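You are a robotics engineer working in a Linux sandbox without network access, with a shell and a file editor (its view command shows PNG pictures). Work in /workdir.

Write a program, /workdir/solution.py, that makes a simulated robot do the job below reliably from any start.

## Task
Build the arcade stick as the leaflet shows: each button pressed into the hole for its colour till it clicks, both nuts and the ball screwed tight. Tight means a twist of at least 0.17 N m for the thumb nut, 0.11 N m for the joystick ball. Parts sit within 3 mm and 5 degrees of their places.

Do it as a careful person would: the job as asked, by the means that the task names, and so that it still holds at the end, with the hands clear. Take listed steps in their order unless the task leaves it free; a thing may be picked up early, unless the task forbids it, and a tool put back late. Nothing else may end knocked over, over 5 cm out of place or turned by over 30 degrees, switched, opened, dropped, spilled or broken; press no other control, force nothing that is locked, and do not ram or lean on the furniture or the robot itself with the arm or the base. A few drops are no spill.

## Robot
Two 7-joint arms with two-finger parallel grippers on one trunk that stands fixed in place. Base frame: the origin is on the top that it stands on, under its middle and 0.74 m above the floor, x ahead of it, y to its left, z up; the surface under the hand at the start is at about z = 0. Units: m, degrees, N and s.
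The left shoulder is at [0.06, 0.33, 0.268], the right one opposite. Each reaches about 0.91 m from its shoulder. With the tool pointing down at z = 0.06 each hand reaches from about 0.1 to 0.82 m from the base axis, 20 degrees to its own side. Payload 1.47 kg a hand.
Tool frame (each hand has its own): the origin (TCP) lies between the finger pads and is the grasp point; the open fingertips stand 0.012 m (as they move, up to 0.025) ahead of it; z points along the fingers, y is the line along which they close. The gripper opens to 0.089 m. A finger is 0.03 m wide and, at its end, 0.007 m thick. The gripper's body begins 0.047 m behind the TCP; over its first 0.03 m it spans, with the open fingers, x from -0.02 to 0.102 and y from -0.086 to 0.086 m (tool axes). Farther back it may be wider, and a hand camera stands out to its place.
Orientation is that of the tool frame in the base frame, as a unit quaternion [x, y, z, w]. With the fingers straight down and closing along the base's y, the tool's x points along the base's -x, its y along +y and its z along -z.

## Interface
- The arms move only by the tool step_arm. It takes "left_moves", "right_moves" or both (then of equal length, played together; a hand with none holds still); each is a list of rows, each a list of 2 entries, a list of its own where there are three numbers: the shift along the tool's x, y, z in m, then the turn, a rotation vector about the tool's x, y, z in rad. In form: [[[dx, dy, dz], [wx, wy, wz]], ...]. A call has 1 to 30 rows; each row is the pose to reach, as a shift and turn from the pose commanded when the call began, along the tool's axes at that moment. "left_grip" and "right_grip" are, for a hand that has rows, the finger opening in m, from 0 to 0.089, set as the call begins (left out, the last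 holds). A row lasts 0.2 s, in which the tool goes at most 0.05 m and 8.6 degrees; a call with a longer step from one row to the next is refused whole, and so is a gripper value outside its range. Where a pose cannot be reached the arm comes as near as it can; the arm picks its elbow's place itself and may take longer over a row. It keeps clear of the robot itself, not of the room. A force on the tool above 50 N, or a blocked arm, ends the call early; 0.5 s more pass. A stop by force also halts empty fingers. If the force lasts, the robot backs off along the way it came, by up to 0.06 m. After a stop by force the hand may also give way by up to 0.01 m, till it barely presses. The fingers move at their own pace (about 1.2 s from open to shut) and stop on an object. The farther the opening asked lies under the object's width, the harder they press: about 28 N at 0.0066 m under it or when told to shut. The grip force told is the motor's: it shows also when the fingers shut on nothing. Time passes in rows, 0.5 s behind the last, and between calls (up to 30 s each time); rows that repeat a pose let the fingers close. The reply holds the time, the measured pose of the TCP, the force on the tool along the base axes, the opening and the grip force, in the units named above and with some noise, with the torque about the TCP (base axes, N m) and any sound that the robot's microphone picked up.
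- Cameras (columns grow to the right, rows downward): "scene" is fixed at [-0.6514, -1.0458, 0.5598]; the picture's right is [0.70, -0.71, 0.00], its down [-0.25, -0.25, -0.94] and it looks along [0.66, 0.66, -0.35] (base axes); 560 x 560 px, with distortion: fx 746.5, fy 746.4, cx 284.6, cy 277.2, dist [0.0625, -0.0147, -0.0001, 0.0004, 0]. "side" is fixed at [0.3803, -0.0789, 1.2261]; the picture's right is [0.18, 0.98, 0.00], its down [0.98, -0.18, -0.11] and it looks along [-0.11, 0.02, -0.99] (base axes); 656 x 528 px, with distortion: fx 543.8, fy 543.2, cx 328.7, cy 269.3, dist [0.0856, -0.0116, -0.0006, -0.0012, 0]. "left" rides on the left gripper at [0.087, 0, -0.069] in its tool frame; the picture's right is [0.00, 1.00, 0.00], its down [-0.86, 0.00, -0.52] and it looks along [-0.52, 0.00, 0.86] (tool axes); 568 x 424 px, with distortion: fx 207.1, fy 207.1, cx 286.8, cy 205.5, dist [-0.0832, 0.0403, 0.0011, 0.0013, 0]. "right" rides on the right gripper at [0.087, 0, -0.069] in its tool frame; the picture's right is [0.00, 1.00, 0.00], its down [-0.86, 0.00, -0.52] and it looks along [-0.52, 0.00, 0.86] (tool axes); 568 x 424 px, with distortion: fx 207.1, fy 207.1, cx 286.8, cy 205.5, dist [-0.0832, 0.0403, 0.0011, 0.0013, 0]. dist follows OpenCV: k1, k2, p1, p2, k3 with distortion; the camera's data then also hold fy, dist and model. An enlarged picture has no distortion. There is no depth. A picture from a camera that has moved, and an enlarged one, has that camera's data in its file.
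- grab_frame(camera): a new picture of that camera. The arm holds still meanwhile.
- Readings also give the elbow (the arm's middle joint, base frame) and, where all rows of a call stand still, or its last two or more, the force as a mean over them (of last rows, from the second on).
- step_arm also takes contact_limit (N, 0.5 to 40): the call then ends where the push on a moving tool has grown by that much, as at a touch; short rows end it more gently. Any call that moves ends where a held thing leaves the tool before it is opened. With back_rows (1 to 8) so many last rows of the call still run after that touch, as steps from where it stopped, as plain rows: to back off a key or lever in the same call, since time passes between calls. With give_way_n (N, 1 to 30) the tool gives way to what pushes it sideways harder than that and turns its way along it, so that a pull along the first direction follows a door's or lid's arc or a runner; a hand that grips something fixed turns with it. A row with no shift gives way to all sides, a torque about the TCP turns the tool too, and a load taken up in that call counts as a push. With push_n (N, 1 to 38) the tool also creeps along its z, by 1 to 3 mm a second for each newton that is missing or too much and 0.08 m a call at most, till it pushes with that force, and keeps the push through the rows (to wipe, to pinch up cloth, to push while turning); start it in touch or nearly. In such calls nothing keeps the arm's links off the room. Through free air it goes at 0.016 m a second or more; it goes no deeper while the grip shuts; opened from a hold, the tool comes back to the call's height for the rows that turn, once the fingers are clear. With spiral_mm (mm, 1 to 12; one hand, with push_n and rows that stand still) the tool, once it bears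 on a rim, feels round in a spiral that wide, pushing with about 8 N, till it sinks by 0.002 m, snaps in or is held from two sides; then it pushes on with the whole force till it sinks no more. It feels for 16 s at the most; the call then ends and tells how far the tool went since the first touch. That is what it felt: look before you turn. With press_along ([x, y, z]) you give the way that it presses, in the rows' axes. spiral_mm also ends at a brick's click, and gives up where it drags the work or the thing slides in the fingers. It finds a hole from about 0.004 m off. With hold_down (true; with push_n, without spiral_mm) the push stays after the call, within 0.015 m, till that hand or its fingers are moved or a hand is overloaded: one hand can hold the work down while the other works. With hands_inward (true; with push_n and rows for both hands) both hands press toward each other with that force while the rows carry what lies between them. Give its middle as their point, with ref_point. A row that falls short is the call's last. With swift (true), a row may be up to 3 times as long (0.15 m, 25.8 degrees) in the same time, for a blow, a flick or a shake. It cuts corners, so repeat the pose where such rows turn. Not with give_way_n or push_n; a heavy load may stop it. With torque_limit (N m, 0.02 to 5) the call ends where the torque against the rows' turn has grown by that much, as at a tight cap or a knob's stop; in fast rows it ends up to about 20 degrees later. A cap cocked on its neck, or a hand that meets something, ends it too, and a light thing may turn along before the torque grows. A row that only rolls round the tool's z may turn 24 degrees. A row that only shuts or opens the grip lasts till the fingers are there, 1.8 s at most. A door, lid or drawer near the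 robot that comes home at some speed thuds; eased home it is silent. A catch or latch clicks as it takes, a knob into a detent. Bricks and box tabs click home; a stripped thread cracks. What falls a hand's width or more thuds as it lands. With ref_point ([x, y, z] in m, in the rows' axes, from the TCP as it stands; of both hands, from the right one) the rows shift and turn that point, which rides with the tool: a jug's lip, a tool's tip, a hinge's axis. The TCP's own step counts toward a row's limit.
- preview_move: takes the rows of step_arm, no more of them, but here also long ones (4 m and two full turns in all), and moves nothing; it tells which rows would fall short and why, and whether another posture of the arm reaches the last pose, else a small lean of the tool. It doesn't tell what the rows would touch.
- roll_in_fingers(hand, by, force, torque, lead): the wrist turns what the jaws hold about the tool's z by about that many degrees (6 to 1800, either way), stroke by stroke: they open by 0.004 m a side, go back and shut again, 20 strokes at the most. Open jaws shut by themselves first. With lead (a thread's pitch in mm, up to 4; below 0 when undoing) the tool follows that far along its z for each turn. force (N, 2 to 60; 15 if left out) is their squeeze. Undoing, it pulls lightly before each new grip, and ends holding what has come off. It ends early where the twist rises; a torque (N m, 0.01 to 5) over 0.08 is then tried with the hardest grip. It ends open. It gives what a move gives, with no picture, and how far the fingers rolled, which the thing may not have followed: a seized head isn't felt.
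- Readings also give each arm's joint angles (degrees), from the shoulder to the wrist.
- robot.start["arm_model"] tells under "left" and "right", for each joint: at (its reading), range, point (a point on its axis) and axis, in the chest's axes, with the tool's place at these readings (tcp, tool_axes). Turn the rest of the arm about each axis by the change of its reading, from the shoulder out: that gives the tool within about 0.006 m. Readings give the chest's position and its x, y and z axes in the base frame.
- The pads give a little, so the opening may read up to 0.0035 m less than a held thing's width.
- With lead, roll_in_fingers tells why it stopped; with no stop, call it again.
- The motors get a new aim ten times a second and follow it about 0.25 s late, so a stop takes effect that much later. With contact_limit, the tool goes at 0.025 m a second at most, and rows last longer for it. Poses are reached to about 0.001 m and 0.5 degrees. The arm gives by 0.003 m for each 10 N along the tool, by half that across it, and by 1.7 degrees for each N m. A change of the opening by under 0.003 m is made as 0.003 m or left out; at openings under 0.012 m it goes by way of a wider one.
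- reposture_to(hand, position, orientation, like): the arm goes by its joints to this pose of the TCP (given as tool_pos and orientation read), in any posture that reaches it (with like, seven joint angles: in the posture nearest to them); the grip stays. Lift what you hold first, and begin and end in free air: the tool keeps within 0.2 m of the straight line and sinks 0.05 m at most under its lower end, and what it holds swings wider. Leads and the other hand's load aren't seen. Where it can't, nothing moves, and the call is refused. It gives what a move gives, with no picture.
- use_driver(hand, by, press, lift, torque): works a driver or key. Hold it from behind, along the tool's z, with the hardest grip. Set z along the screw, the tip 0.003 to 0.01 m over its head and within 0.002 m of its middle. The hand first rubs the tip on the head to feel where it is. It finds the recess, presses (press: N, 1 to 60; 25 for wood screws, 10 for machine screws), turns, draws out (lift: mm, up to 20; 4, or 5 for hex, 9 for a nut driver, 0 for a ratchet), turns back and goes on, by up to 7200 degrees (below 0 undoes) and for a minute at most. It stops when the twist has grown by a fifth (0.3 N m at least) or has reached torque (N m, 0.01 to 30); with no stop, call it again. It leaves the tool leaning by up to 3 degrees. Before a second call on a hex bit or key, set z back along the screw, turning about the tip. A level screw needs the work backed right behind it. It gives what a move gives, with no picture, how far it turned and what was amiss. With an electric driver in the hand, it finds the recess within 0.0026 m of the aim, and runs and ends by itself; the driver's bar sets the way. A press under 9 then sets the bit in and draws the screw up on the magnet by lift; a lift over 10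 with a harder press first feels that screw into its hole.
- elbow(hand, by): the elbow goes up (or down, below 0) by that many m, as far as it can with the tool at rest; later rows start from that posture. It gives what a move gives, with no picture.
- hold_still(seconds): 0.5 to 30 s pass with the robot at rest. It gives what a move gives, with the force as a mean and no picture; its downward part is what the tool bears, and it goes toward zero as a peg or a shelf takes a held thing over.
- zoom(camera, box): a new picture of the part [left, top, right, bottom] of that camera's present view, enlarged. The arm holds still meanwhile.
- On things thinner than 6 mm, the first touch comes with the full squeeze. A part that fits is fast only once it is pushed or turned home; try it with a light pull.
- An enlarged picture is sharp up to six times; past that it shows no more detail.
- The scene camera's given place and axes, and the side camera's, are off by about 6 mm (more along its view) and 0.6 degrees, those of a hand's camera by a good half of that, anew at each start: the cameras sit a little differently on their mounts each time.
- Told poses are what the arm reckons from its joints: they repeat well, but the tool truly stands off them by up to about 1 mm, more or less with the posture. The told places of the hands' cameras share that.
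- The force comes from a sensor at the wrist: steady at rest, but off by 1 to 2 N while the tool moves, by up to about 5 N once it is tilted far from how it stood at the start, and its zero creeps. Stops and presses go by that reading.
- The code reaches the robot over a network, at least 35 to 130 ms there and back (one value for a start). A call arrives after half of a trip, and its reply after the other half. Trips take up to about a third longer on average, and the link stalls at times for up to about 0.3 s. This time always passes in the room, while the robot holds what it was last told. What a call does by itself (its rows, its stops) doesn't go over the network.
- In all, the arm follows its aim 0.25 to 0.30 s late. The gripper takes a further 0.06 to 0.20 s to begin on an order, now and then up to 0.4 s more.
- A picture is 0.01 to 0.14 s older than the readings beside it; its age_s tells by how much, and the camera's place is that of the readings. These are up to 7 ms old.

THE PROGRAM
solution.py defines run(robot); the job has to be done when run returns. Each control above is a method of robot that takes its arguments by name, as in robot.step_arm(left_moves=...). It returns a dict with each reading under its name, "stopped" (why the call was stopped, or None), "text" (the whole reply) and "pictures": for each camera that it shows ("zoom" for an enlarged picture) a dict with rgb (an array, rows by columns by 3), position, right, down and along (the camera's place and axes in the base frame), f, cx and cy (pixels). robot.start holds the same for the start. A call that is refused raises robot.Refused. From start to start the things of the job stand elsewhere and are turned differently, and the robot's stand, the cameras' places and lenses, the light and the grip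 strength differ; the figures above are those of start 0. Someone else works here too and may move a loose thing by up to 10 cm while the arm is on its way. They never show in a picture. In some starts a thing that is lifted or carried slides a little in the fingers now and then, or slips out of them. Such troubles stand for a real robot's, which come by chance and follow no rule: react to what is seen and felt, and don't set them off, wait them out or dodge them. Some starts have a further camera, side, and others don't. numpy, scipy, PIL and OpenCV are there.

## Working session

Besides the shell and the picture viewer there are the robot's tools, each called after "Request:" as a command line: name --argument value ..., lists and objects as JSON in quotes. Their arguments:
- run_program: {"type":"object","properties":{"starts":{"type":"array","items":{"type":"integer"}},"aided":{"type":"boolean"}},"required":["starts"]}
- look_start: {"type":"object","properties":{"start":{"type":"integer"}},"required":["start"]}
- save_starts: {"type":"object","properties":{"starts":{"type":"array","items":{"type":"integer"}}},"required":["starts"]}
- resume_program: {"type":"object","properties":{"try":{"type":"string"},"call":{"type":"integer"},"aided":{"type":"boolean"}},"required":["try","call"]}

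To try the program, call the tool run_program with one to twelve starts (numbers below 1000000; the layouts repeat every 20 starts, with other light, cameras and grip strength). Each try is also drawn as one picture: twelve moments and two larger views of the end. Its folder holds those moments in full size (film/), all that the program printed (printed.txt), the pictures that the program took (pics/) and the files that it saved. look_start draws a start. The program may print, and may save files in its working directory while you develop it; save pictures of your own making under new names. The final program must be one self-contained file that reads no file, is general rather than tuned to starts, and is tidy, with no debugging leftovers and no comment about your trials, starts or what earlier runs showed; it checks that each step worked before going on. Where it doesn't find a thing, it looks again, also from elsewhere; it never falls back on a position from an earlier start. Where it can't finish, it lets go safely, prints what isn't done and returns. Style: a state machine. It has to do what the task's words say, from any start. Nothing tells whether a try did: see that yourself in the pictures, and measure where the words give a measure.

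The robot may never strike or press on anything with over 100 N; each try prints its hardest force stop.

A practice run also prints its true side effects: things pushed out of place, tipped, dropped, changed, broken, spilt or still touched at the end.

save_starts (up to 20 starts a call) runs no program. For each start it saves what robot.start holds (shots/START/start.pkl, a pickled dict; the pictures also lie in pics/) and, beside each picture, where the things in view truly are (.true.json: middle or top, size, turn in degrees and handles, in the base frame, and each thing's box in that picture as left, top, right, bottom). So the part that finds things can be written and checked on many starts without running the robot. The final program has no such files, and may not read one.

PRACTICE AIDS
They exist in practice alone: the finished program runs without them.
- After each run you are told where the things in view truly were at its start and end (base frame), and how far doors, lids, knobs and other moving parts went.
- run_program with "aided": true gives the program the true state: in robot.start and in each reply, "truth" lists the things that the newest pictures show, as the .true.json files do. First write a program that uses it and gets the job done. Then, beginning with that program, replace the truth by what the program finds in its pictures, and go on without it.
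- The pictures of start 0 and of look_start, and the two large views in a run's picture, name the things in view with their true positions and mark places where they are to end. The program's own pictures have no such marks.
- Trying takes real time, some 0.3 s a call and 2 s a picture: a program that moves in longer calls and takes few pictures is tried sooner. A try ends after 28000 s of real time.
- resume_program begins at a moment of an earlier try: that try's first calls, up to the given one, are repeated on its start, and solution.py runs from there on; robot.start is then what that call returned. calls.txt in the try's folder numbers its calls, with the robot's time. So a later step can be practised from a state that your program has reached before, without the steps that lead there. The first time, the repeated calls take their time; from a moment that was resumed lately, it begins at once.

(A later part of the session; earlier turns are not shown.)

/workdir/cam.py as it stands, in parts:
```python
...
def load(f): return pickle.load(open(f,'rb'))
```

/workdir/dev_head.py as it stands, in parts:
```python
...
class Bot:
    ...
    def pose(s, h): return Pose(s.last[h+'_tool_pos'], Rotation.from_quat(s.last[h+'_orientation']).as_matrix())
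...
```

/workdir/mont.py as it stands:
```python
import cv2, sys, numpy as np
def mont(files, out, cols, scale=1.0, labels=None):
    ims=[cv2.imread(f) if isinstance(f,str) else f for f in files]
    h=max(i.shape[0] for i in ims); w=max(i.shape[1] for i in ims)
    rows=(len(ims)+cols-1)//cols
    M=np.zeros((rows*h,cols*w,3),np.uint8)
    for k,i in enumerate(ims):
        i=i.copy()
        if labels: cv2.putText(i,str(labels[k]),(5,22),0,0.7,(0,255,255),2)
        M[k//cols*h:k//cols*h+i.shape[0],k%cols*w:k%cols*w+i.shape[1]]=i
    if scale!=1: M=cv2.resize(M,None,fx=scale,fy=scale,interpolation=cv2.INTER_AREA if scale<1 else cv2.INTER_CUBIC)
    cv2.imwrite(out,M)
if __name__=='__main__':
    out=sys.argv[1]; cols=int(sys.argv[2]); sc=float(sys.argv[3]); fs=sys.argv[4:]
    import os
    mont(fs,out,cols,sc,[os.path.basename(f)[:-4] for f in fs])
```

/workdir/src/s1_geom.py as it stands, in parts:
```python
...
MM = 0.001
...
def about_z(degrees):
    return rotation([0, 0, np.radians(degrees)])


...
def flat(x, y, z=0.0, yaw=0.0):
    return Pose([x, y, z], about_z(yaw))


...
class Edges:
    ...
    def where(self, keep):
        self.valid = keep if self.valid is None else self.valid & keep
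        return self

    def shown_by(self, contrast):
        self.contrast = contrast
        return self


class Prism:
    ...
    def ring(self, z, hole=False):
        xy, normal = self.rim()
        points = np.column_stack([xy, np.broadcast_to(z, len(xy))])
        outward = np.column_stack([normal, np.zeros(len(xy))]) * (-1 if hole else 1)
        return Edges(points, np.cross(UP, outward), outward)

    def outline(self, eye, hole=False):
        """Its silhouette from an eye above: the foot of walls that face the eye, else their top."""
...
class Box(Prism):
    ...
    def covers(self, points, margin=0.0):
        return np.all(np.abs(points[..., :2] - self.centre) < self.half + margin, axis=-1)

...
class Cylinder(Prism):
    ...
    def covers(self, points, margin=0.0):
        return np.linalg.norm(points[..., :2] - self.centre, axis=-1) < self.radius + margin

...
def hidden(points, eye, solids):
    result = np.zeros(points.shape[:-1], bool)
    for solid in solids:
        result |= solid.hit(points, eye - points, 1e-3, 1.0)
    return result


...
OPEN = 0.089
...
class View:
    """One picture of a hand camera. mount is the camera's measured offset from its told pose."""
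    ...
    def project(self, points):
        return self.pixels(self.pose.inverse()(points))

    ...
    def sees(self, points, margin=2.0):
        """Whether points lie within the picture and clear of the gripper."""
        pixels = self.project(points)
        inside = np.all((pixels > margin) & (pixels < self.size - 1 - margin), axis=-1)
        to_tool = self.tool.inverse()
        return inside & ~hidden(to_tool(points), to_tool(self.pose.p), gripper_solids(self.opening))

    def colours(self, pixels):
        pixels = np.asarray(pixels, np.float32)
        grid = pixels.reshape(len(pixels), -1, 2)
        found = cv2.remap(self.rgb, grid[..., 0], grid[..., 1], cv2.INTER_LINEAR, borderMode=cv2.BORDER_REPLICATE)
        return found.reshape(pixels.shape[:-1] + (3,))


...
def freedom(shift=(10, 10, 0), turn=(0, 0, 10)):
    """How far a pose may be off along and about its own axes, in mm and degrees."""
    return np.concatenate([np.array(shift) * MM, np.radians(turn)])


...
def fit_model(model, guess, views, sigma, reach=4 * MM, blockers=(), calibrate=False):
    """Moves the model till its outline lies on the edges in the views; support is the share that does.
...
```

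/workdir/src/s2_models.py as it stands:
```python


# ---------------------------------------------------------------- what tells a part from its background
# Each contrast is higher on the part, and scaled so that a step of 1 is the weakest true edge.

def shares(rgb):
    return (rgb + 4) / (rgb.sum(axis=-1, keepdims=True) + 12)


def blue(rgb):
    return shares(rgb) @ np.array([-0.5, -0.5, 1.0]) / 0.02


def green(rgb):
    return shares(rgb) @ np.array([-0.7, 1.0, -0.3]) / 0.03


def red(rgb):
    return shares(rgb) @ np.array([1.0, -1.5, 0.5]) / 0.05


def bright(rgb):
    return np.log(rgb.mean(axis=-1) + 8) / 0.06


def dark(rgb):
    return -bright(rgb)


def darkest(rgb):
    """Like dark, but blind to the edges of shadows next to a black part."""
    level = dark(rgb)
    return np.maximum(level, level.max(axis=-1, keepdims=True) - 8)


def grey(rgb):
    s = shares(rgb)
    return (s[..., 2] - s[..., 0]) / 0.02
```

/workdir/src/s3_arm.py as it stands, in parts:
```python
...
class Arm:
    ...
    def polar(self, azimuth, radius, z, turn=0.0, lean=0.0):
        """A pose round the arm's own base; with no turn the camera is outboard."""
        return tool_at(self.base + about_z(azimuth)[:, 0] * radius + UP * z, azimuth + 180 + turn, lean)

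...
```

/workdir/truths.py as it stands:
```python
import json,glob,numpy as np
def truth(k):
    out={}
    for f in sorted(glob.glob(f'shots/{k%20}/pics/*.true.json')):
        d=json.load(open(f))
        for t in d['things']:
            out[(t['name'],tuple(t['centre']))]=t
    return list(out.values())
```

View /workdir/my/a.png

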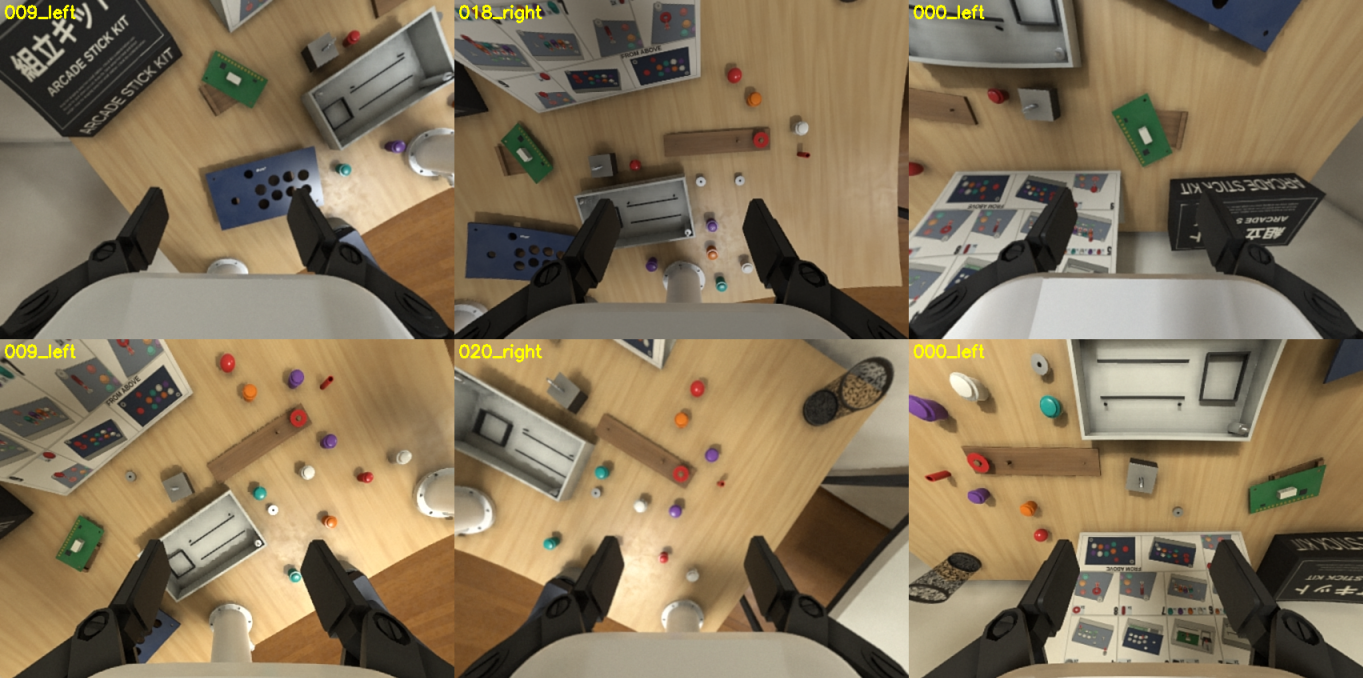

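Request:
run_program --starts '[21,23,25,26,31,35,37,38]'

```text
start 21: the program ran to its end; ended at 24 s after 21 calls; force stops 0; side effects: none; picture: runs/010_start21/film.png
truly, at the start (base frame, m): circuit board middle [0.395, 0.528, 0.016], turned 116.0 degrees; joystick unit middle [0.397, 0.295, 0.039], turned -102.0 degrees; button panel middle [0.195, 0.543, 0.026], turned -101.0 degrees; shaft sleeve middle [0.494, 0.052, 0.015], turned 29.0 degrees; dust washer middle [0.404, -0.175, 0.019], turned -90.0 degrees; thumb nut middle [0.328, -0.072, 0.007], turned 164.0 degrees; thumb nut middle [0.223, -0.138, 0.007], turned 16.0 degrees; orange arcade button middle [0.498, -0.144, 0.015], turned -11.0 degrees; teal arcade button middle [0.323, -0.243, 0.015], turned -108.0 degrees; white arcade button middle [0.493, -0.022, 0.015], turned -106.0 degrees; purple arcade button middle [0.08, -0.121, 0.015], turned 80.0 degrees; teal arcade button middle [0.166, -0.013, 0.015], turned 29.0 degrees; purple arcade button middle [0.079, 0.202, 0.015], turned 8.0 degrees; orange arcade button middle [0.165, -0.251, 0.015], turned -163.0 degrees; white arcade button middle [0.438, 0.117, 0.015], turned 109.0 degrees; start button middle [0.301, -0.148, 0.015], turned 133.0 degrees
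truly, at the end (base frame, m): circuit board middle [0.395, 0.528, 0.016], turned 116.0 degrees; joystick unit middle [0.397, 0.295, 0.039], turned -102.0 degrees; button panel middle [0.195, 0.543, 0.026], turned -101.0 degrees; shaft sleeve middle [0.494, 0.052, 0.015], turned 29.0 degrees; dust washer middle [0.404, -0.175, 0.019], turned -90.0 degrees; thumb nut middle [0.328, -0.072, 0.007], turned 164.0 degrees; thumb nut middle [0.223, -0.138, 0.007], turned 16.0 degrees; orange arcade button middle [0.498, -0.144, 0.015], turned -11.0 degrees; teal arcade button middle [0.323, -0.243, 0.015], turned -108.0 degrees; white arcade button middle [0.493, -0.022, 0.015], turned -106.0 degrees; purple arcade button middle [0.08, -0.121, 0.015], turned 80.0 degrees; teal arcade button middle [0.166, -0.013, 0.015], turned 29.0 degrees; purple arcade button middle [0.079, 0.202, 0.015], turned 8.0 degrees; orange arcade button middle [0.165, -0.251, 0.015], turned -163.0 degrees; white arcade button middle [0.438, 0.117, 0.015], turned 109.0 degrees; start button middle [0.301, -0.148, 0.015], turned 133.0 degrees

start 23: the program ran to its end; ended at 24 s after 21 calls; force stops 0; side effects: none; picture: runs/010_start23/film.png
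truly, at the start (base frame, m): circuit board middle [0.465, 0.527, 0.019], turned 108.0 degrees; joystick unit middle [0.393, 0.164, 0.039], turned -8.0 degrees; button panel middle [0.212, 0.552, 0.026], turned -70.0 degrees; shaft sleeve middle [0.46, 0.154, 0.015], turned -96.0 degrees; dust washer middle [0.404, -0.175, 0.019], turned -90.0 degrees; thumb nut middle [0.324, -0.005, 0.007], turned 30.0 degrees; thumb nut middle [0.115, -0.042, 0.007], turned -55.0 degrees; orange arcade button middle [0.524, -0.098, 0.015], turned 117.0 degrees; teal arcade button middle [0.202, 0.008, 0.015], turned 77.0 degrees; white arcade button middle [0.103, -0.236, 0.015], turned -124.0 degrees; purple arcade button middle [0.234, -0.057, 0.015], turned -75.0 degrees; teal arcade button middle [0.494, -0.179, 0.015], turned -45.0 degrees; purple arcade button middle [0.026, -0.106, 0.015], turned -120.0 degrees; orange arcade button middle [0.185, -0.193, 0.015], turned 82.0 degrees; white arcade button middle [0.325, -0.145, 0.015], turned 124.0 degrees; start button middle [0.481, 0.22, 0.015], turned 155.0 degrees
truly, at the end (base frame, m): circuit board middle [0.465, 0.527, 0.019], turned 108.0 degrees; joystick unit middle [0.393, 0.164, 0.039], turned -8.0 degrees; button panel middle [0.212, 0.552, 0.026], turned -70.0 degrees; shaft sleeve middle [0.46, 0.154, 0.015], turned -96.0 degrees; dust washer middle [0.404, -0.175, 0.019], turned -90.0 degrees; thumb nut middle [0.324, -0.005, 0.007], turned 30.0 degrees; thumb nut middle [0.115, -0.042, 0.007], turned -55.0 degrees; orange arcade button middle [0.524, -0.098, 0.015], turned 117.0 degrees; teal arcade button middle [0.202, 0.008, 0.015], turned 77.0 degrees; white arcade button middle [0.103, -0.236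, 0.015], turned -124.0 degrees; purple arcade button middle [0.234, -0.057, 0.015], turned -75.0 degrees; teal arcade button middle [0.494, -0.179, 0.015], turned -45.0 degrees; purple arcade button middle [0.026, -0.106, 0.015], turned -120.0 degrees; orange arcade button middle [0.185, -0.193, 0.015], turned 82.0 degrees; white arcade button middle [0.325, -0.145, 0.015], turned 124.0 degrees; start button middle [0.481, 0.22, 0.015], turned 155.0 degrees

start 25: the program ran to its end; ended at 26 s after 21 calls; force stops 0; side effects: none; picture: runs/010_start25/film.png
truly, at the start (base frame, m): circuit board middle [0.448, 0.173, 0.018], turned 166.0 degrees; joystick unit middle [0.407, 0.025, 0.039], turned 130.0 degrees; button panel middle [0.226, 0.211, 0.026], turned -100.0 degrees; shaft sleeve middle [0.502, -0.367, 0.015], turned -168.0 degrees; dust washer middle [0.404, -0.475, 0.019], turned -90.0 degrees; thumb nut middle [0.156, -0.484, 0.007], turned 28.0 degrees; thumb nut middle [0.484, -0.001, 0.007], turned -60.0 degrees; orange arcade button middle [0.445, -0.131, 0.015], turned 175.0 degrees; teal arcade button middle [0.375, -0.195, 0.015], turned -122.0 degrees; white arcade button middle [0.274, -0.311, 0.015], turned 132.0 degrees; purple arcade button middle [0.234, -0.59, 0.015], turned 36.0 degrees; teal arcade button middle [0.13, -0.239, 0.015], turned 89.0 degrees; purple arcade button middle [0.469, -0.296, 0.015], turned 174.0 degrees; orange arcade button middle [0.19, -0.375, 0.015], turned 162.0 degrees; white arcade button middle [-0.009, -0.427, 0.015], turned 128.0 degrees; start button middle [0.4, -0.071, 0.015], turned 77.0 degrees
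truly, at the end (base frame, m): circuit board middle [0.448, 0.173, 0.018], turned 166.0 degrees; joystick unit middle [0.407, 0.025, 0.039], turned 130.0 degrees; button panel middle [0.226, 0.211, 0.026], turned -100.0 degrees; shaft sleeve middle [0.502, -0.367, 0.015], turned -168.0 degrees; dust washer middle [0.404, -0.475, 0.019], turned -90.0 degrees; thumb nut middle [0.156, -0.484, 0.007], turned 28.0 degrees; thumb nut middle [0.484, -0.001, 0.007], turned -60.0 degrees; orange arcade button middle [0.445, -0.131, 0.015], turned 175.0 degrees; teal arcade button middle [0.375, -0.195, 0.015], turned -122.0 degrees; white arcade button middle [0.274, -0.311, 0.015], turned 132.0 degrees; purple arcade button middle [0.234, -0.59, 0.015], turned 36.0 degrees; teal arcade button middle [0.13, -0.239, 0.015], turned 89.0 degrees; purple arcade button middle [0.469, -0.296, 0.015], turned 174.0 degrees; orange arcade button middle [0.19, -0.375, 0.015], turned 162.0 degrees; white arcade button middle [-0.009, -0.427, 0.015], turned 128.0 degrees; start button middle [0.4, -0.071, 0.015], turned 77.0 degrees

start 26: the program ran to its end; ended at 23 s after 21 calls; force stops 0; side effects: none; picture: runs/010_start26/film.png
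truly, at the start (base frame, m): circuit board middle [0.406, 0.496, 0.019], turned 113.0 degrees; joystick unit middle [0.447, 0.241, 0.039], turned -99.0 degrees; button panel middle [0.166, 0.554, 0.026], turned -89.0 degrees; shaft sleeve middle [0.228, 0.007, 0.015], turned -9.0 degrees; dust washer middle [0.404, -0.175, 0.019], turned -90.0 degrees; thumb nut middle [0.136, -0.143, 0.007], turned -86.0 degrees; thumb nut middle [0.51, 0.165, 0.007], turned 27.0 degrees; orange arcade button middle [0.474, -0.048, 0.015], turned 28.0 degrees; teal arcade button middle [0.064, 0.234, 0.015], turned 150.0 degrees; white arcade button middle [0.162, -0.013, 0.015], turned 15.0 degrees; purple arcade button middle [0.307, -0.192, 0.015], turned -62.0 degrees; teal arcade button middle [0.212, -0.102, 0.015], turned 46.0 degrees; purple arcade button middle [0.058, -0.064, 0.015], turned 86.0 degrees; orange arcade button middle [0.339, -0.02, 0.015], turned 105.0 degrees; white arcade button middle [0.477, 0.101, 0.015], turned 113.0 degrees; start button middle [0.232, -0.174, 0.015], turned 81.0 degrees
truly, at the end (base frame, m): circuit board middle [0.406, 0.496, 0.019], turned 113.0 degrees; joystick unit middle [0.447, 0.241, 0.039], turned -99.0 degrees; button panel middle [0.166, 0.554, 0.026], turned -89.0 degrees; shaft sleeve middle [0.228, 0.007, 0.015], turned -9.0 degrees; dust washer middle [0.404, -0.175, 0.019], turned -90.0 degrees; thumb nut middle [0.136, -0.143, 0.007], turned -86.0 degrees; thumb nut middle [0.51, 0.165, 0.007], turned 27.0 degrees; orange arcade button middle [0.474, -0.048, 0.015], turned 28.0 degrees; teal arcade button middle [0.064, 0.234, 0.015], turned 150.0 degrees; white arcade button middle [0.162, -0.013, 0.015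], turned 15.0 degrees; purple arcade button middle [0.307, -0.192, 0.015], turned -62.0 degrees; teal arcade button middle [0.212, -0.102, 0.015], turned 46.0 degrees; purple arcade button middle [0.058, -0.064, 0.015], turned 86.0 degrees; orange arcade button middle [0.339, -0.02, 0.015], turned 105.0 degrees; white arcade button middle [0.477, 0.101, 0.015], turned 113.0 degrees; start button middle [0.232, -0.174, 0.015], turned 81.0 degrees

start 31: the program ran to its end; ended at 21 s after 19 calls; force stops 0; side effects: none; picture: runs/010_start31/film.png
truly, at the start (base frame, m): circuit board middle [0.416, -0.02, 0.019], turned 97.0 degrees; joystick unit middle [0.443, -0.178, 0.039], turned -157.0 degrees; button panel middle [0.244, 0.136, 0.026], turned -100.0 degrees; shaft sleeve middle [0.275, -0.375, 0.015], turned 135.0 degrees; dust washer middle [0.408, -0.541, 0.019], turned -87.0 degrees; thumb nut middle [0.154, -0.449, 0.007], turned 43.0 degrees; thumb nut middle [0.309, -0.466, 0.007], turned -104.0 degrees; orange arcade button middle [0.503, -0.334, 0.015], turned 92.0 degrees; teal arcade button middle [0.221, -0.426, 0.015], turned -52.0 degrees; white arcade button middle [0.426, -0.71, 0.015], turned -38.0 degrees; purple arcade button middle [0.292, -0.677, 0.015], turned 111.0 degrees; teal arcade button middle [0.024, -0.625, 0.015], turned -64.0 degrees; purple arcade button middle [0.094, -0.151, 0.015], turned 65.0 degrees; orange arcade button middle [0.191, -0.693, 0.015], turned -34.0 degrees; white arcade button middle [0.072, -0.487, 0.015], turned -54.0 degrees; start button middle [0.524, -0.537, 0.015], turned 21.0 degrees
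truly, at the end (base frame, m): circuit board middle [0.416, -0.02, 0.019], turned 97.0 degrees; joystick unit middle [0.443, -0.178, 0.039], turned -157.0 degrees; button panel middle [0.244, 0.136, 0.026], turned -100.0 degrees; shaft sleeve middle [0.275, -0.375, 0.015], turned 135.0 degrees; dust washer middle [0.408, -0.541, 0.019], turned -87.0 degrees; thumb nut middle [0.154, -0.449, 0.007], turned 43.0 degrees; thumb nut middle [0.309, -0.466, 0.007], turned -104.0 degrees; orange arcade button middle [0.503, -0.334, 0.015], turned 92.0 degrees; teal arcade button middle [0.221, -0.426, 0.015], turned -52.0 degrees; white arcade button middle [0.426, -0.71, 0.015], turned -38.0 degrees; purple arcade button middle [0.292, -0.677, 0.015], turned 111.0 degrees; teal arcade button middle [0.024, -0.625, 0.015], turned -64.0 degrees; purple arcade button middle [0.094, -0.151, 0.015], turned 65.0 degrees; orange arcade button middle [0.191, -0.693, 0.015], turned -34.0 degrees; white arcade button middle [0.072, -0.487, 0.015], turned -54.0 degrees; start button middle [0.524, -0.537, 0.015], turned 21.0 degrees

start 35: the program ran to its end; ended at 25 s after 21 calls; force stops 0; side effects: none; picture: runs/010_start35/film.png
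truly, at the start (base frame, m): circuit board middle [0.512, 0.326, 0.007], turned -73.0 degrees; joystick unit middle [0.443, 0.19, 0.039], turned 136.0 degrees; button panel middle [0.203, 0.596, 0.026], turned -68.0 degrees; shaft sleeve middle [0.416, -0.249, 0.015], turned 66.0 degrees; dust washer middle [0.454, -0.125, 0.019], turned -90.0 degrees; thumb nut middle [0.438, 0.078, 0.015], turned 161.0 degrees; thumb nut middle [0.58, -0.132, 0.007], turned -149.0 degrees; orange arcade button middle [0.537, 0.153, 0.015], turned 150.0 degrees; teal arcade button middle [0.269, -0.036, 0.015], turned -73.0 degrees; white arcade button middle [0.124, 0.17, 0.015], turned 35.0 degrees; purple arcade button middle [0.533, 0.037, 0.015], turned -168.0 degrees; teal arcade button middle [0.251, -0.135, 0.015], turned 9.0 degrees; purple arcade button middle [0.193, -0.226, 0.015], turned -95.0 degrees; orange arcade button middle [0.389, -0.124, 0.015], turned 71.0 degrees; white arcade button middle [0.249, 0.034, 0.015], turned 58.0 degrees; start button middle [0.53, -0.025, 0.015], turned 96.0 degrees
truly, at the end (base frame, m): circuit board middle [0.512, 0.326, 0.007], turned -73.0 degrees; joystick unit middle [0.443, 0.19, 0.039], turned 136.0 degrees; button panel middle [0.203, 0.596, 0.026], turned -68.0 degrees; shaft sleeve middle [0.416, -0.249, 0.015], turned 66.0 degrees; dust washer middle [0.454, -0.125, 0.019], turned -90.0 degrees; thumb nut middle [0.438, 0.078, 0.015], turned 161.0 degrees; thumb nut middle [0.58, -0.132, 0.007], turned -149.0 degrees; orange arcade button middle [0.537, 0.153, 0.015], turned 150.0 degrees; teal arcade button middle [0.269, -0.036, 0.015], turned -73.0 degrees; white arcade button middle [0.124, 0.17, 0.015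], turned 35.0 degrees; purple arcade button middle [0.533, 0.037, 0.015], turned -168.0 degrees; teal arcade button middle [0.251, -0.135, 0.015], turned 9.0 degrees; purple arcade button middle [0.193, -0.226, 0.015], turned -95.0 degrees; orange arcade button middle [0.389, -0.124, 0.015], turned 71.0 degrees; white arcade button middle [0.249, 0.034, 0.015], turned 58.0 degrees; start button middle [0.53, -0.025, 0.015], turned 96.0 degrees

start 37: the program ran to its end; ended at 26 s after 21 calls; force stops 0; side effects: none; picture: runs/010_start37/film.png
truly, at the start (base frame, m): circuit board middle [0.507, 0.458, 0.018], turned 179.0 degrees; joystick unit middle [0.135, 0.096, 0.039], turned 3.0 degrees; button panel middle [0.305, 0.497, 0.026], turned -100.0 degrees; shaft sleeve middle [0.215, -0.058, 0.015], turned -173.0 degrees; dust washer middle [0.432, -0.232, 0.019], turned -94.0 degrees; thumb nut middle [0.058, -0.232, 0.007], turned 61.0 degrees; thumb nut middle [0.187, -0.192, 0.007], turned 95.0 degrees; orange arcade button middle [0.476, 0.15, 0.015], turned -148.0 degrees; teal arcade button middle [0.292, -0.125, 0.015], turned -158.0 degrees; white arcade button middle [0.34, -0.263, 0.015], turned -97.0 degrees; purple arcade button middle [0.385, -0.348, 0.015], turned -45.0 degrees; teal arcade button middle [0.113, 0.008, 0.015], turned -161.0 degrees; purple arcade button middle [0.259, -0.043, 0.015], turned 16.0 degrees; orange arcade button middle [0.28, -0.261, 0.015], turned -147.0 degrees; white arcade button middle [0.597, -0.1, 0.015], turned 121.0 degrees; start button middle [0.447, 0.047, 0.015], turned 33.0 degrees
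truly, at the end (base frame, m): circuit board middle [0.507, 0.458, 0.018], turned 179.0 degrees; joystick unit middle [0.135, 0.096, 0.039], turned 3.0 degrees; button panel middle [0.305, 0.497, 0.026], turned -100.0 degrees; shaft sleeve middle [0.215, -0.058, 0.015], turned -173.0 degrees; dust washer middle [0.432, -0.232, 0.019], turned -94.0 degrees; thumb nut middle [0.058, -0.232, 0.007], turned 61.0 degrees; thumb nut middle [0.187, -0.192, 0.007], turned 95.0 degrees; orange arcade button middle [0.476, 0.15, 0.015], turned -148.0 degrees; teal arcade button middle [0.292, -0.125, 0.015], turned -158.0 degrees; white arcade button middle [0.34, -0.263, 0.015], turned -97.0 degrees; purple arcade button middle [0.385, -0.348, 0.015], turned -45.0 degrees; teal arcade button middle [0.113, 0.008, 0.015], turned -161.0 degrees; purple arcade button middle [0.259, -0.043, 0.015], turned 16.0 degrees; orange arcade button middle [0.28, -0.261, 0.015], turned -147.0 degrees; white arcade button middle [0.597, -0.1, 0.015], turned 121.0 degrees; start button middle [0.447, 0.047, 0.015], turned 33.0 degrees

start 38: the program ran to its end; ended at 27 s after 21 calls; force stops 0; side effects: none; picture: runs/010_start38/film.png
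truly, at the start (base frame, m): circuit board middle [0.476, 0.302, 0.007], turned 128.0 degrees; joystick unit middle [0.439, 0.111, 0.039], turned 39.0 degrees; button panel middle [0.255, 0.505, 0.026], turned -74.0 degrees; shaft sleeve middle [0.63, -0.104, 0.015], turned -36.0 degrees; dust washer middle [0.456, -0.253, 0.019], turned -90.0 degrees; thumb nut middle [0.3, -0.191, 0.007], turned -62.0 degrees; thumb nut middle [0.34, -0.056, 0.007], turned -166.0 degrees; orange arcade button middle [0.443, -0.319, 0.015], turned 86.0 degrees; teal arcade button middle [0.319, -0.304, 0.015], turned -51.0 degrees; white arcade button middle [0.086, -0.22, 0.015], turned 136.0 degrees; purple arcade button middle [0.231, -0.121, 0.015], turned 36.0 degrees; teal arcade button middle [0.251, -0.027, 0.015], turned -3.0 degrees; purple arcade button middle [0.551, -0.134, 0.015], turned -88.0 degrees; orange arcade button middle [0.298, -0.107, 0.015], turned 93.0 degrees; white arcade button middle [0.172, -0.204, 0.015], turned -47.0 degrees; start button middle [0.529, 0.174, 0.015], turned 150.0 degrees
truly, at the end (base frame, m): circuit board middle [0.476, 0.302, 0.007], turned 128.0 degrees; joystick unit middle [0.439, 0.111, 0.039], turned 39.0 degrees; button panel middle [0.255, 0.505, 0.026], turned -74.0 degrees; shaft sleeve middle [0.63, -0.104, 0.015], turned -36.0 degrees; dust washer middle [0.456, -0.253, 0.019], turned -90.0 degrees; thumb nut middle [0.3, -0.191, 0.007], turned -62.0 degrees; thumb nut middle [0.34, -0.056, 0.007], turned -166.0 degrees; orange arcade button middle [0.443, -0.319, 0.015], turned 86.0 degrees; teal arcade button middle [0.319, -0.304, 0.015], turned -51.0 degrees; white arcade button middle [0.086, -0.22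, 0.015], turned 136.0 degrees; purple arcade button middle [0.231, -0.121, 0.015], turned 36.0 degrees; teal arcade button middle [0.251, -0.027, 0.015], turned -3.0 degrees; purple arcade button middle [0.551, -0.134, 0.015], turned -88.0 degrees; orange arcade button middle [0.298, -0.107, 0.015], turned 93.0 degrees; white arcade button middle [0.172, -0.204, 0.015], turned -47.0 degrees; start button middle [0.529, 0.174, 0.015], turned 150.0 degrees
```

```bash
cd /workdir
cat > off.py <<'EOF'
import json,glob,os,pickle
for f in sorted(glob.glob('src/s[1-6]*.py')): exec(compile(open(f).read(),f,'exec'))
from mont import mont
from truths import truth
def pic(f):
    p=json.load(open(f[:-4]+'.json')); p['rgb']=cv2.imread(f)[...,::-1].copy(); return p
SURV={int(d.split('start')[1]):d for d in sorted(glob.glob('runs/009_*')+glob.glob('runs/010_*'))}
def survey(k): return [(os.path.basename(f)[4:-4],pic(f)) for f in sorted(glob.glob(SURV[k]+'/pics/*.png')) if not os.path.basename(f).startswith('000')]
def bgr(rgb): return np.clip(rgb,0,255).astype(np.uint8)[...,::-1].copy()
EOF
python3 - <<'EOF'
exec(open('off.py').read())
ims=[];lab=[]
for k in SURV:
    S=survey(k); row=[]
    for h,p in S:
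        c=p['rgb'][:300].reshape(-1,3).astype(float); s=c/c.sum(1,keepdims=True).clip(1)
        m=(c[:,0]>c[:,1])&(c[:,1]>c[:,2])&(c[:,2]/c[:,0].clip(1)<.8)&(c[:,2]/c[:,0].clip(1)>.42)&(c[:,1]/c[:,0].clip(1)>.72)&(c[:,0]>90)
        md=np.median(c[m],0); row.append(f"{h[0]}{md[0]:.0f}/{md[1]/md[0]:.2f}/{md[2]/md[0]:.2f}")
    print(k,*row)
    if k not in(24,29):
        ims+= [bgr(S[1][1]['rgb'][:350]),bgr(S[7][1]['rgb'][:350])]; lab+=[k,k]
mont(ims,'my/a.png',4,0.8,lab)
EOF
```

```text
24 l179/0.84/0.55 l176/0.84/0.56 l171/0.82/0.53 r150/0.81/0.61 r151/0.83/0.58 r153/0.82/0.56 r185/0.83/0.56 r168/0.85/0.57 l159/0.84/0.54
29 l170/0.82/0.58 l155/0.83/0.58 l148/0.85/0.61 r146/0.84/0.60 r147/0.82/0.59 r151/0.83/0.58 r128/0.83/0.57 r123/0.82/0.57
21 l176/0.84/0.59 l162/0.83/0.58 l155/0.81/0.56 r150/0.82/0.65 r148/0.82/0.57 r154/0.82/0.58 r147/0.82/0.56 r163/0.82/0.57 l162/0.82/0.57
23 l158/0.84/0.61 l151/0.83/0.60 l156/0.82/0.60 r137/0.76/0.58 r145/0.81/0.58 r154/0.82/0.59 r143/0.83/0.59 r147/0.83/0.60 l148/0.82/0.58
25 l127/0.82/0.61 l126/0.79/0.52 l123/0.82/0.56 r160/0.82/0.59 r150/0.83/0.57 r150/0.81/0.54 r132/0.81/0.53 r137/0.82/0.58 l134/0.87/0.69
26 l168/0.85/0.60 l152/0.84/0.59 l138/0.83/0.59 r109/0.78/0.63 r116/0.81/0.58 r113/0.81/0.58 r113/0.82/0.58 r124/0.83/0.58 l153/0.82/0.58
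31 l169/0.82/0.57 l159/0.81/0.59 l127/0.87/0.69 r183/0.80/0.58 r190/0.79/0.57 r182/0.80/0.56 r166/0.80/0.56 r164/0.80/0.57
35 l149/0.87/0.63 l157/0.87/0.64 l151/0.86/0.62 r123/0.75/0.49 r143/0.85/0.64 r167/0.87/0.63 r163/0.87/0.63 r154/0.87/0.63 l135/0.86/0.61
37 l184/0.84/0.57 l162/0.83/0.57 l166/0.84/0.56 r170/0.81/0.62 r179/0.83/0.57 r187/0.83/0.56 r193/0.82/0.54 r180/0.83/0.56 l159/0.86/0.58
38 l188/0.84/0.60 l182/0.83/0.60 l173/0.82/0.58 r148/0.78/0.62 r153/0.81/0.59 r158/0.82/0.59 r144/0.82/0.58 r174/0.82/0.60 l155/0.81/0.57
```

View /workdir/my/a.png

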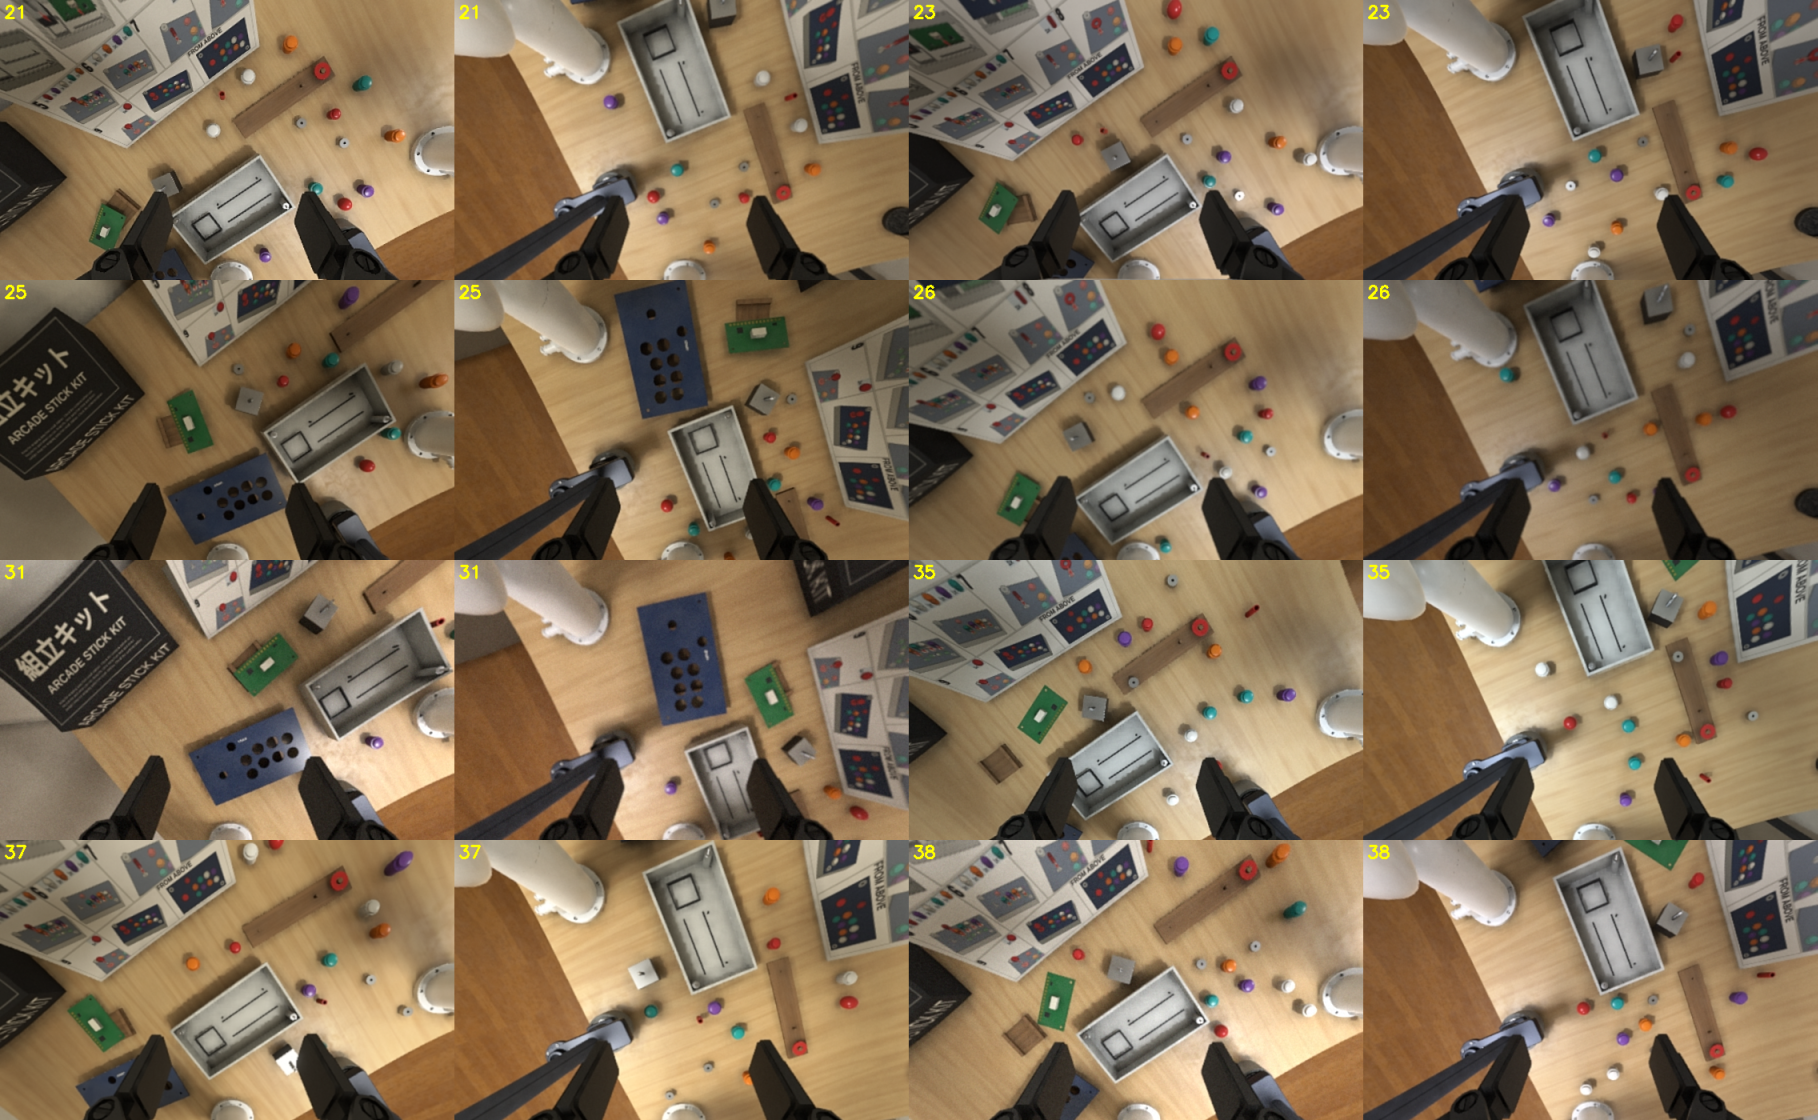

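```bash
cd /workdir && cat >> src/s2_models.py <<'EOF'


# ---------------------------------------------------------------- the kit
# The case and the panel share their axes: x runs from the joystick to the buttons, y toward START.

def box(x, y, length, width, z0, z1, count=12):
    return Box(*np.array([x, y, length, width, z0, z1]) * MM, count)


def cylinder(x, y, diameter, z0, z1, count=32):
    return Cylinder(*np.array([x, y, diameter, z0, z1]) * MM, count)


SHAFT_AT = (-85, -8)
STUDS_AT = [(-122, 62), (122, -62)]
START_AT = (-35, 52)
BUTTONS_AT = [(-15, 5), (23, 20), (61, 20), (99, 14), (-15, -35), (23, -20), (61, -20), (99, -26)]
FLOOR_Z, RAIL_Z, RIM_Z, PANEL_Z, STUD_Z = 8, 9.5, 46, 50, 60

CASE = box(0, 0, 280, 160, 0, RIM_Z, (30, 16))
CASE_INSIDE = box(0, 0, 268, 148, FLOOR_Z, RIM_Z, (30, 16))
POSTS = [cylinder(*at, 16, FLOOR_Z, RIM_Z) for at in STUDS_AT]
RAILS = [box(40, y, 140.6, 4.7, FLOOR_Z, RAIL_Z, (20, 1)) for y in (18.5, -29.5)]
POCKET = box(*SHAFT_AT, 61.4, 61.4, FLOOR_Z, 17, 10)
POCKET_INSIDE = box(*SHAFT_AT, 55, 55, FLOOR_Z, 17, 10)


def over_the_rim(edges, eye):
    """Keeps the edges inside the case that its walls don't hide."""
    ray = eye - edges.points
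    crossing = edges.points + ray * ((CASE.z1 - edges.points[:, 2]) / ray[:, 2])[:, None]
    return edges.where(CASE_INSIDE.covers(crossing, -2 * MM) & ~hidden(edges.points, eye, POSTS))


def case_model(eye):
    rim = CASE.ring(CASE.z1)
    rim.where(np.sum(rim.outward * (eye - rim.points), axis=1) < 0)
    black = [POCKET.outline(eye), POCKET_INSIDE.outline(eye, True)] + [rail.outline(eye) for rail in RAILS]
    return ([rim.shown_by(grey), CASE_INSIDE.ring(CASE.z1, True).shown_by(bright)]
            + [over_the_rim(edges, eye).shown_by(darkest) for edges in black])
EOF
cat > src/s4_see.py <<'EOF'


# ---------------------------------------------------------------- finding things in pictures

class Grid:
    """Square cells on the table; rows run along y and columns along x."""

    def __init__(self, low, high, step):
        self.low, self.step = np.array(low[:2], float), step
        self.xy = np.stack(np.meshgrid(*(np.arange(a, b, step) for a, b in zip(low[:2], high[:2]))), axis=-1)

    def points(self, z=0.0):
        return np.dstack([self.xy, np.full(self.xy.shape[:2], z)])

    def place(self, column, row):
        return self.low + np.array([column, row]) * self.step

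    def picture(self, view, z):
        """What the view shows of the level plane at height z, and which cells it sees."""
        points = self.points(z)
        return view.colours(view.project(points)), view.sees(points)

    def read(self, image, points):
        cell = np.round((points[..., :2] - self.low) / self.step).astype(int)
        return image[np.clip(cell[..., 1], 0, len(image) - 1), np.clip(cell[..., 0], 0, image.shape[1] - 1)]


def disc(radius):
    return cv2.getStructuringElement(cv2.MORPH_ELLIPSE, (2 * int(radius) + 1,) * 2)


def find_case(view, near=None):
    """The empty case, by the black rails and pocket on its floor."""
    centre, reach = (view.pose.p, 0.42) if near is None else (near.p, 0.17)
    grid = Grid(centre - reach, centre + reach, 2 * MM)
    rgb, seen = grid.picture(view, 11 * MM)
    lines = cv2.morphologyEx(np.log(rgb.mean(axis=-1) + 8), cv2.MORPH_BLACKHAT, disc(4))
    lines = cv2.GaussianBlur(np.minimum(lines, 0.6) * seen, (0, 0), 1.2)
    cells = Grid((-0.124, -0.124), (0.125, 0.125), grid.step).points()
    best = (-1.0, None)
    for yaw in np.arange(0, 360, 3) if near is None else near.yaw + np.arange(-3, 4, 1.5):
        local = cells @ about_z(yaw)
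        black = POCKET.covers(local) & ~POCKET_INSIDE.covers(local) | RAILS[0].covers(local) | RAILS[1].covers(local)
        floor = np.float32(CASE_INSIDE.covers(local, -14 * MM))
        pattern = cv2.GaussianBlur(np.float32(black), (0, 0), 1.2)
        pattern = (pattern - np.average(pattern, weights=floor)) * floor
        energy = cv2.matchTemplate(lines ** 2, floor, cv2.TM_CCORR) + 5
        score = cv2.matchTemplate(lines, pattern / np.linalg.norm(pattern), cv2.TM_CCORR) / np.sqrt(energy)
        _, top, _, cell = cv2.minMaxLoc(score)
        if top > best[0]:
            best = (top, flat(*grid.place(*cell) - cells[0, 0, :2], 0, yaw))
    fit = fit_model(case_model, best[1], [view], freedom((6, 6, 10), (0, 0, 4)))
    fit.score = best[0]
    return fit
EOF
python3 - <<'EOF'
exec(open('off.py').read())
import time
for k in SURV:
    t=time.time(); out=[]
    for h,p in survey(k):
        v=View(p,OPEN); f=find_case(v)
        out.append(f"{h[0]} {f.score:.2f}/{f.support:.2f}/{f.count}"+(f" {f.pose.p[0]:.3f},{f.pose.p[1]:.3f},{f.pose.p[2]:.3f},{f.pose.yaw:.1f}" if f.score>.4 else ''))
    print(k,round(time.time()-t),' | '.join(out))
EOF
```

```text
24 8 l 0.49/0.90/117 0.297,0.249,0.008,-90.2 | l 0.72/0.97/230 0.298,0.248,0.008,-90.3 | l 0.79/0.91/256 0.299,0.247,0.008,-90.3 | r 0.35/0.06/15 | r 0.39/0.09/27 | r 0.45/0.21/58 0.272,-0.699,-0.001,-179.3 | r 0.57/0.33/99 0.286,0.167,-0.002,89.9 | r 0.67/0.99/222 0.297,0.250,-0.003,-90.3 | l 0.39/0.41/100
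29 7 l 0.72/0.98/266 0.302,-0.256,-0.004,-90.6 | l 0.41/0.45/135 0.302,-0.195,-0.006,-90.7 | l 0.45/0.11/34 0.466,0.456,0.005,-1.2 | r 0.33/0.05/8 | r 0.35/0.09/29 | r 0.66/0.94/171 0.298,-0.247,0.001,-90.0 | r 0.79/0.94/273 0.296,-0.248,0.001,-90.2 | r 0.35/0.22/47
21 7 l 0.67/0.92/206 0.247,0.196,-0.000,-90.0 | l 0.77/0.92/273 0.250,0.195,-0.000,-90.2 | l 0.66/0.82/183 0.252,0.195,0.000,-90.2 | r 0.36/0.06/19 | r 0.41/0.08/18 0.118,-0.517,-0.009,-22.3 | r 0.51/0.26/57 0.768,-0.192,-0.004,-90.1 | r 0.58/0.29/86 0.240,0.112,-0.006,90.1 | r 0.70/0.98/311 0.252,0.201,-0.004,-90.1 | l 0.38/0.16/54
23 8 l 0.63/0.92/205 0.251,0.196,-0.003,-90.0 | l 0.77/0.90/271 0.253,0.197,-0.004,-90.2 | l 0.68/0.82/193 0.253,0.199,-0.004,-90.3 | r 0.31/0.03/10 | r 0.39/0.08/18 | r 0.46/0.20/44 0.758,-0.213,0.001,87.3 | r 0.59/0.32/94 0.241,0.118,0.002,90.0 | r 0.72/0.99/305 0.251,0.204,0.005,-90.0 | l 0.40/0.68/62
25 7 l 0.76/0.94/328 0.253,-0.094,-0.001,-90.1 | l 0.77/0.93/273 0.250,-0.094,-0.004,-90.2 | l 0.38/0.17/24 | r 0.33/0.14/24 | r 0.42/0.13/42 0.097,-0.906,0.005,-129.8 | r 0.27/0.13/36 | r 0.72/0.89/263 0.247,-0.098,0.001,-90.7 | r 0.68/0.93/274 0.245,-0.101,0.000,-90.6 | l 0.47/0.11/36 0.394,0.687,0.001,-0.8
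26 7 l 0.61/0.92/192 0.250,0.200,0.004,-90.6 | l 0.74/0.91/267 0.249,0.201,0.003,-90.7 | l 0.65/0.86/186 0.249,0.201,0.003,-90.6 | r 0.38/0.19/42 | r 0.42/0.13/28 0.114,-0.511,-0.009,-22.8 | r 0.50/0.24/54 0.755,-0.196,0.001,-88.5 | r 0.56/0.31/92 0.231,0.123,-0.005,90.7 | r 0.68/0.97/312 0.245,0.199,-0.004,-89.7 | l 0.38/0.15/49
31 7 l 0.74/0.97/305 0.245,-0.203,0.005,-90.5 | l 0.65/0.92/268 0.246,-0.203,0.006,-90.6 | l 0.48/0.16/46 0.460,0.517,0.006,179.4 | r 0.37/0.08/13 | r 0.39/0.08/25 | r 0.56/0.99/114 0.247,-0.199,0.001,-90.1 | r 0.72/0.88/254 0.247,-0.200,-0.001,-90.5 | r 0.62/0.86/195 0.248,-0.201,-0.000,-90.3
35 7 l 0.51/0.97/133 0.300,0.252,-0.003,-90.0 | l 0.74/0.97/233 0.299,0.253,-0.003,-90.1 | l 0.81/0.90/255 0.298,0.252,-0.003,-90.2 | r 0.33/0.12/32 | r 0.40/0.13/29 0.136,-0.484,-0.001,-38.8 | r 0.43/0.15/38 0.250,-0.692,0.003,-2.6 | r 0.57/0.29/88 0.287,0.161,-0.005,89.7 | r 0.68/0.99/235 0.301,0.246,-0.005,-90.0 | l 0.39/0.60/84
37 8 l 0.69/0.95/233 0.297,0.145,0.001,-89.6 | l 0.77/0.94/299 0.301,0.144,0.002,-89.8 | l 0.67/0.89/219 0.305,0.145,0.004,-90.1 | r 0.33/0.10/33 | r 0.41/0.07/23 0.179,-0.727,-0.002,-145.3 | r 0.43/0.24/33 0.171,-0.672,0.008,-133.9 | r 0.67/0.94/282 0.297,0.153,0.010,-90.1 | r 0.73/0.97/308 0.296,0.152,0.007,-89.9 | l 0.32/0.09/31
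38 8 l 0.66/0.95/226 0.299,0.152,0.004,-90.0 | l 0.76/0.95/301 0.298,0.151,0.005,-90.1 | l 0.63/0.91/214 0.299,0.150,0.005,-90.3 | r 0.32/0.10/32 | r 0.40/0.07/24 | r 0.43/0.15/23 0.177,-0.678,0.003,-130.1 | r 0.70/0.95/286 0.294,0.152,-0.007,-90.0 | r 0.73/0.97/307 0.296,0.150,-0.006,-89.8 | l 0.33/0.17/52
```

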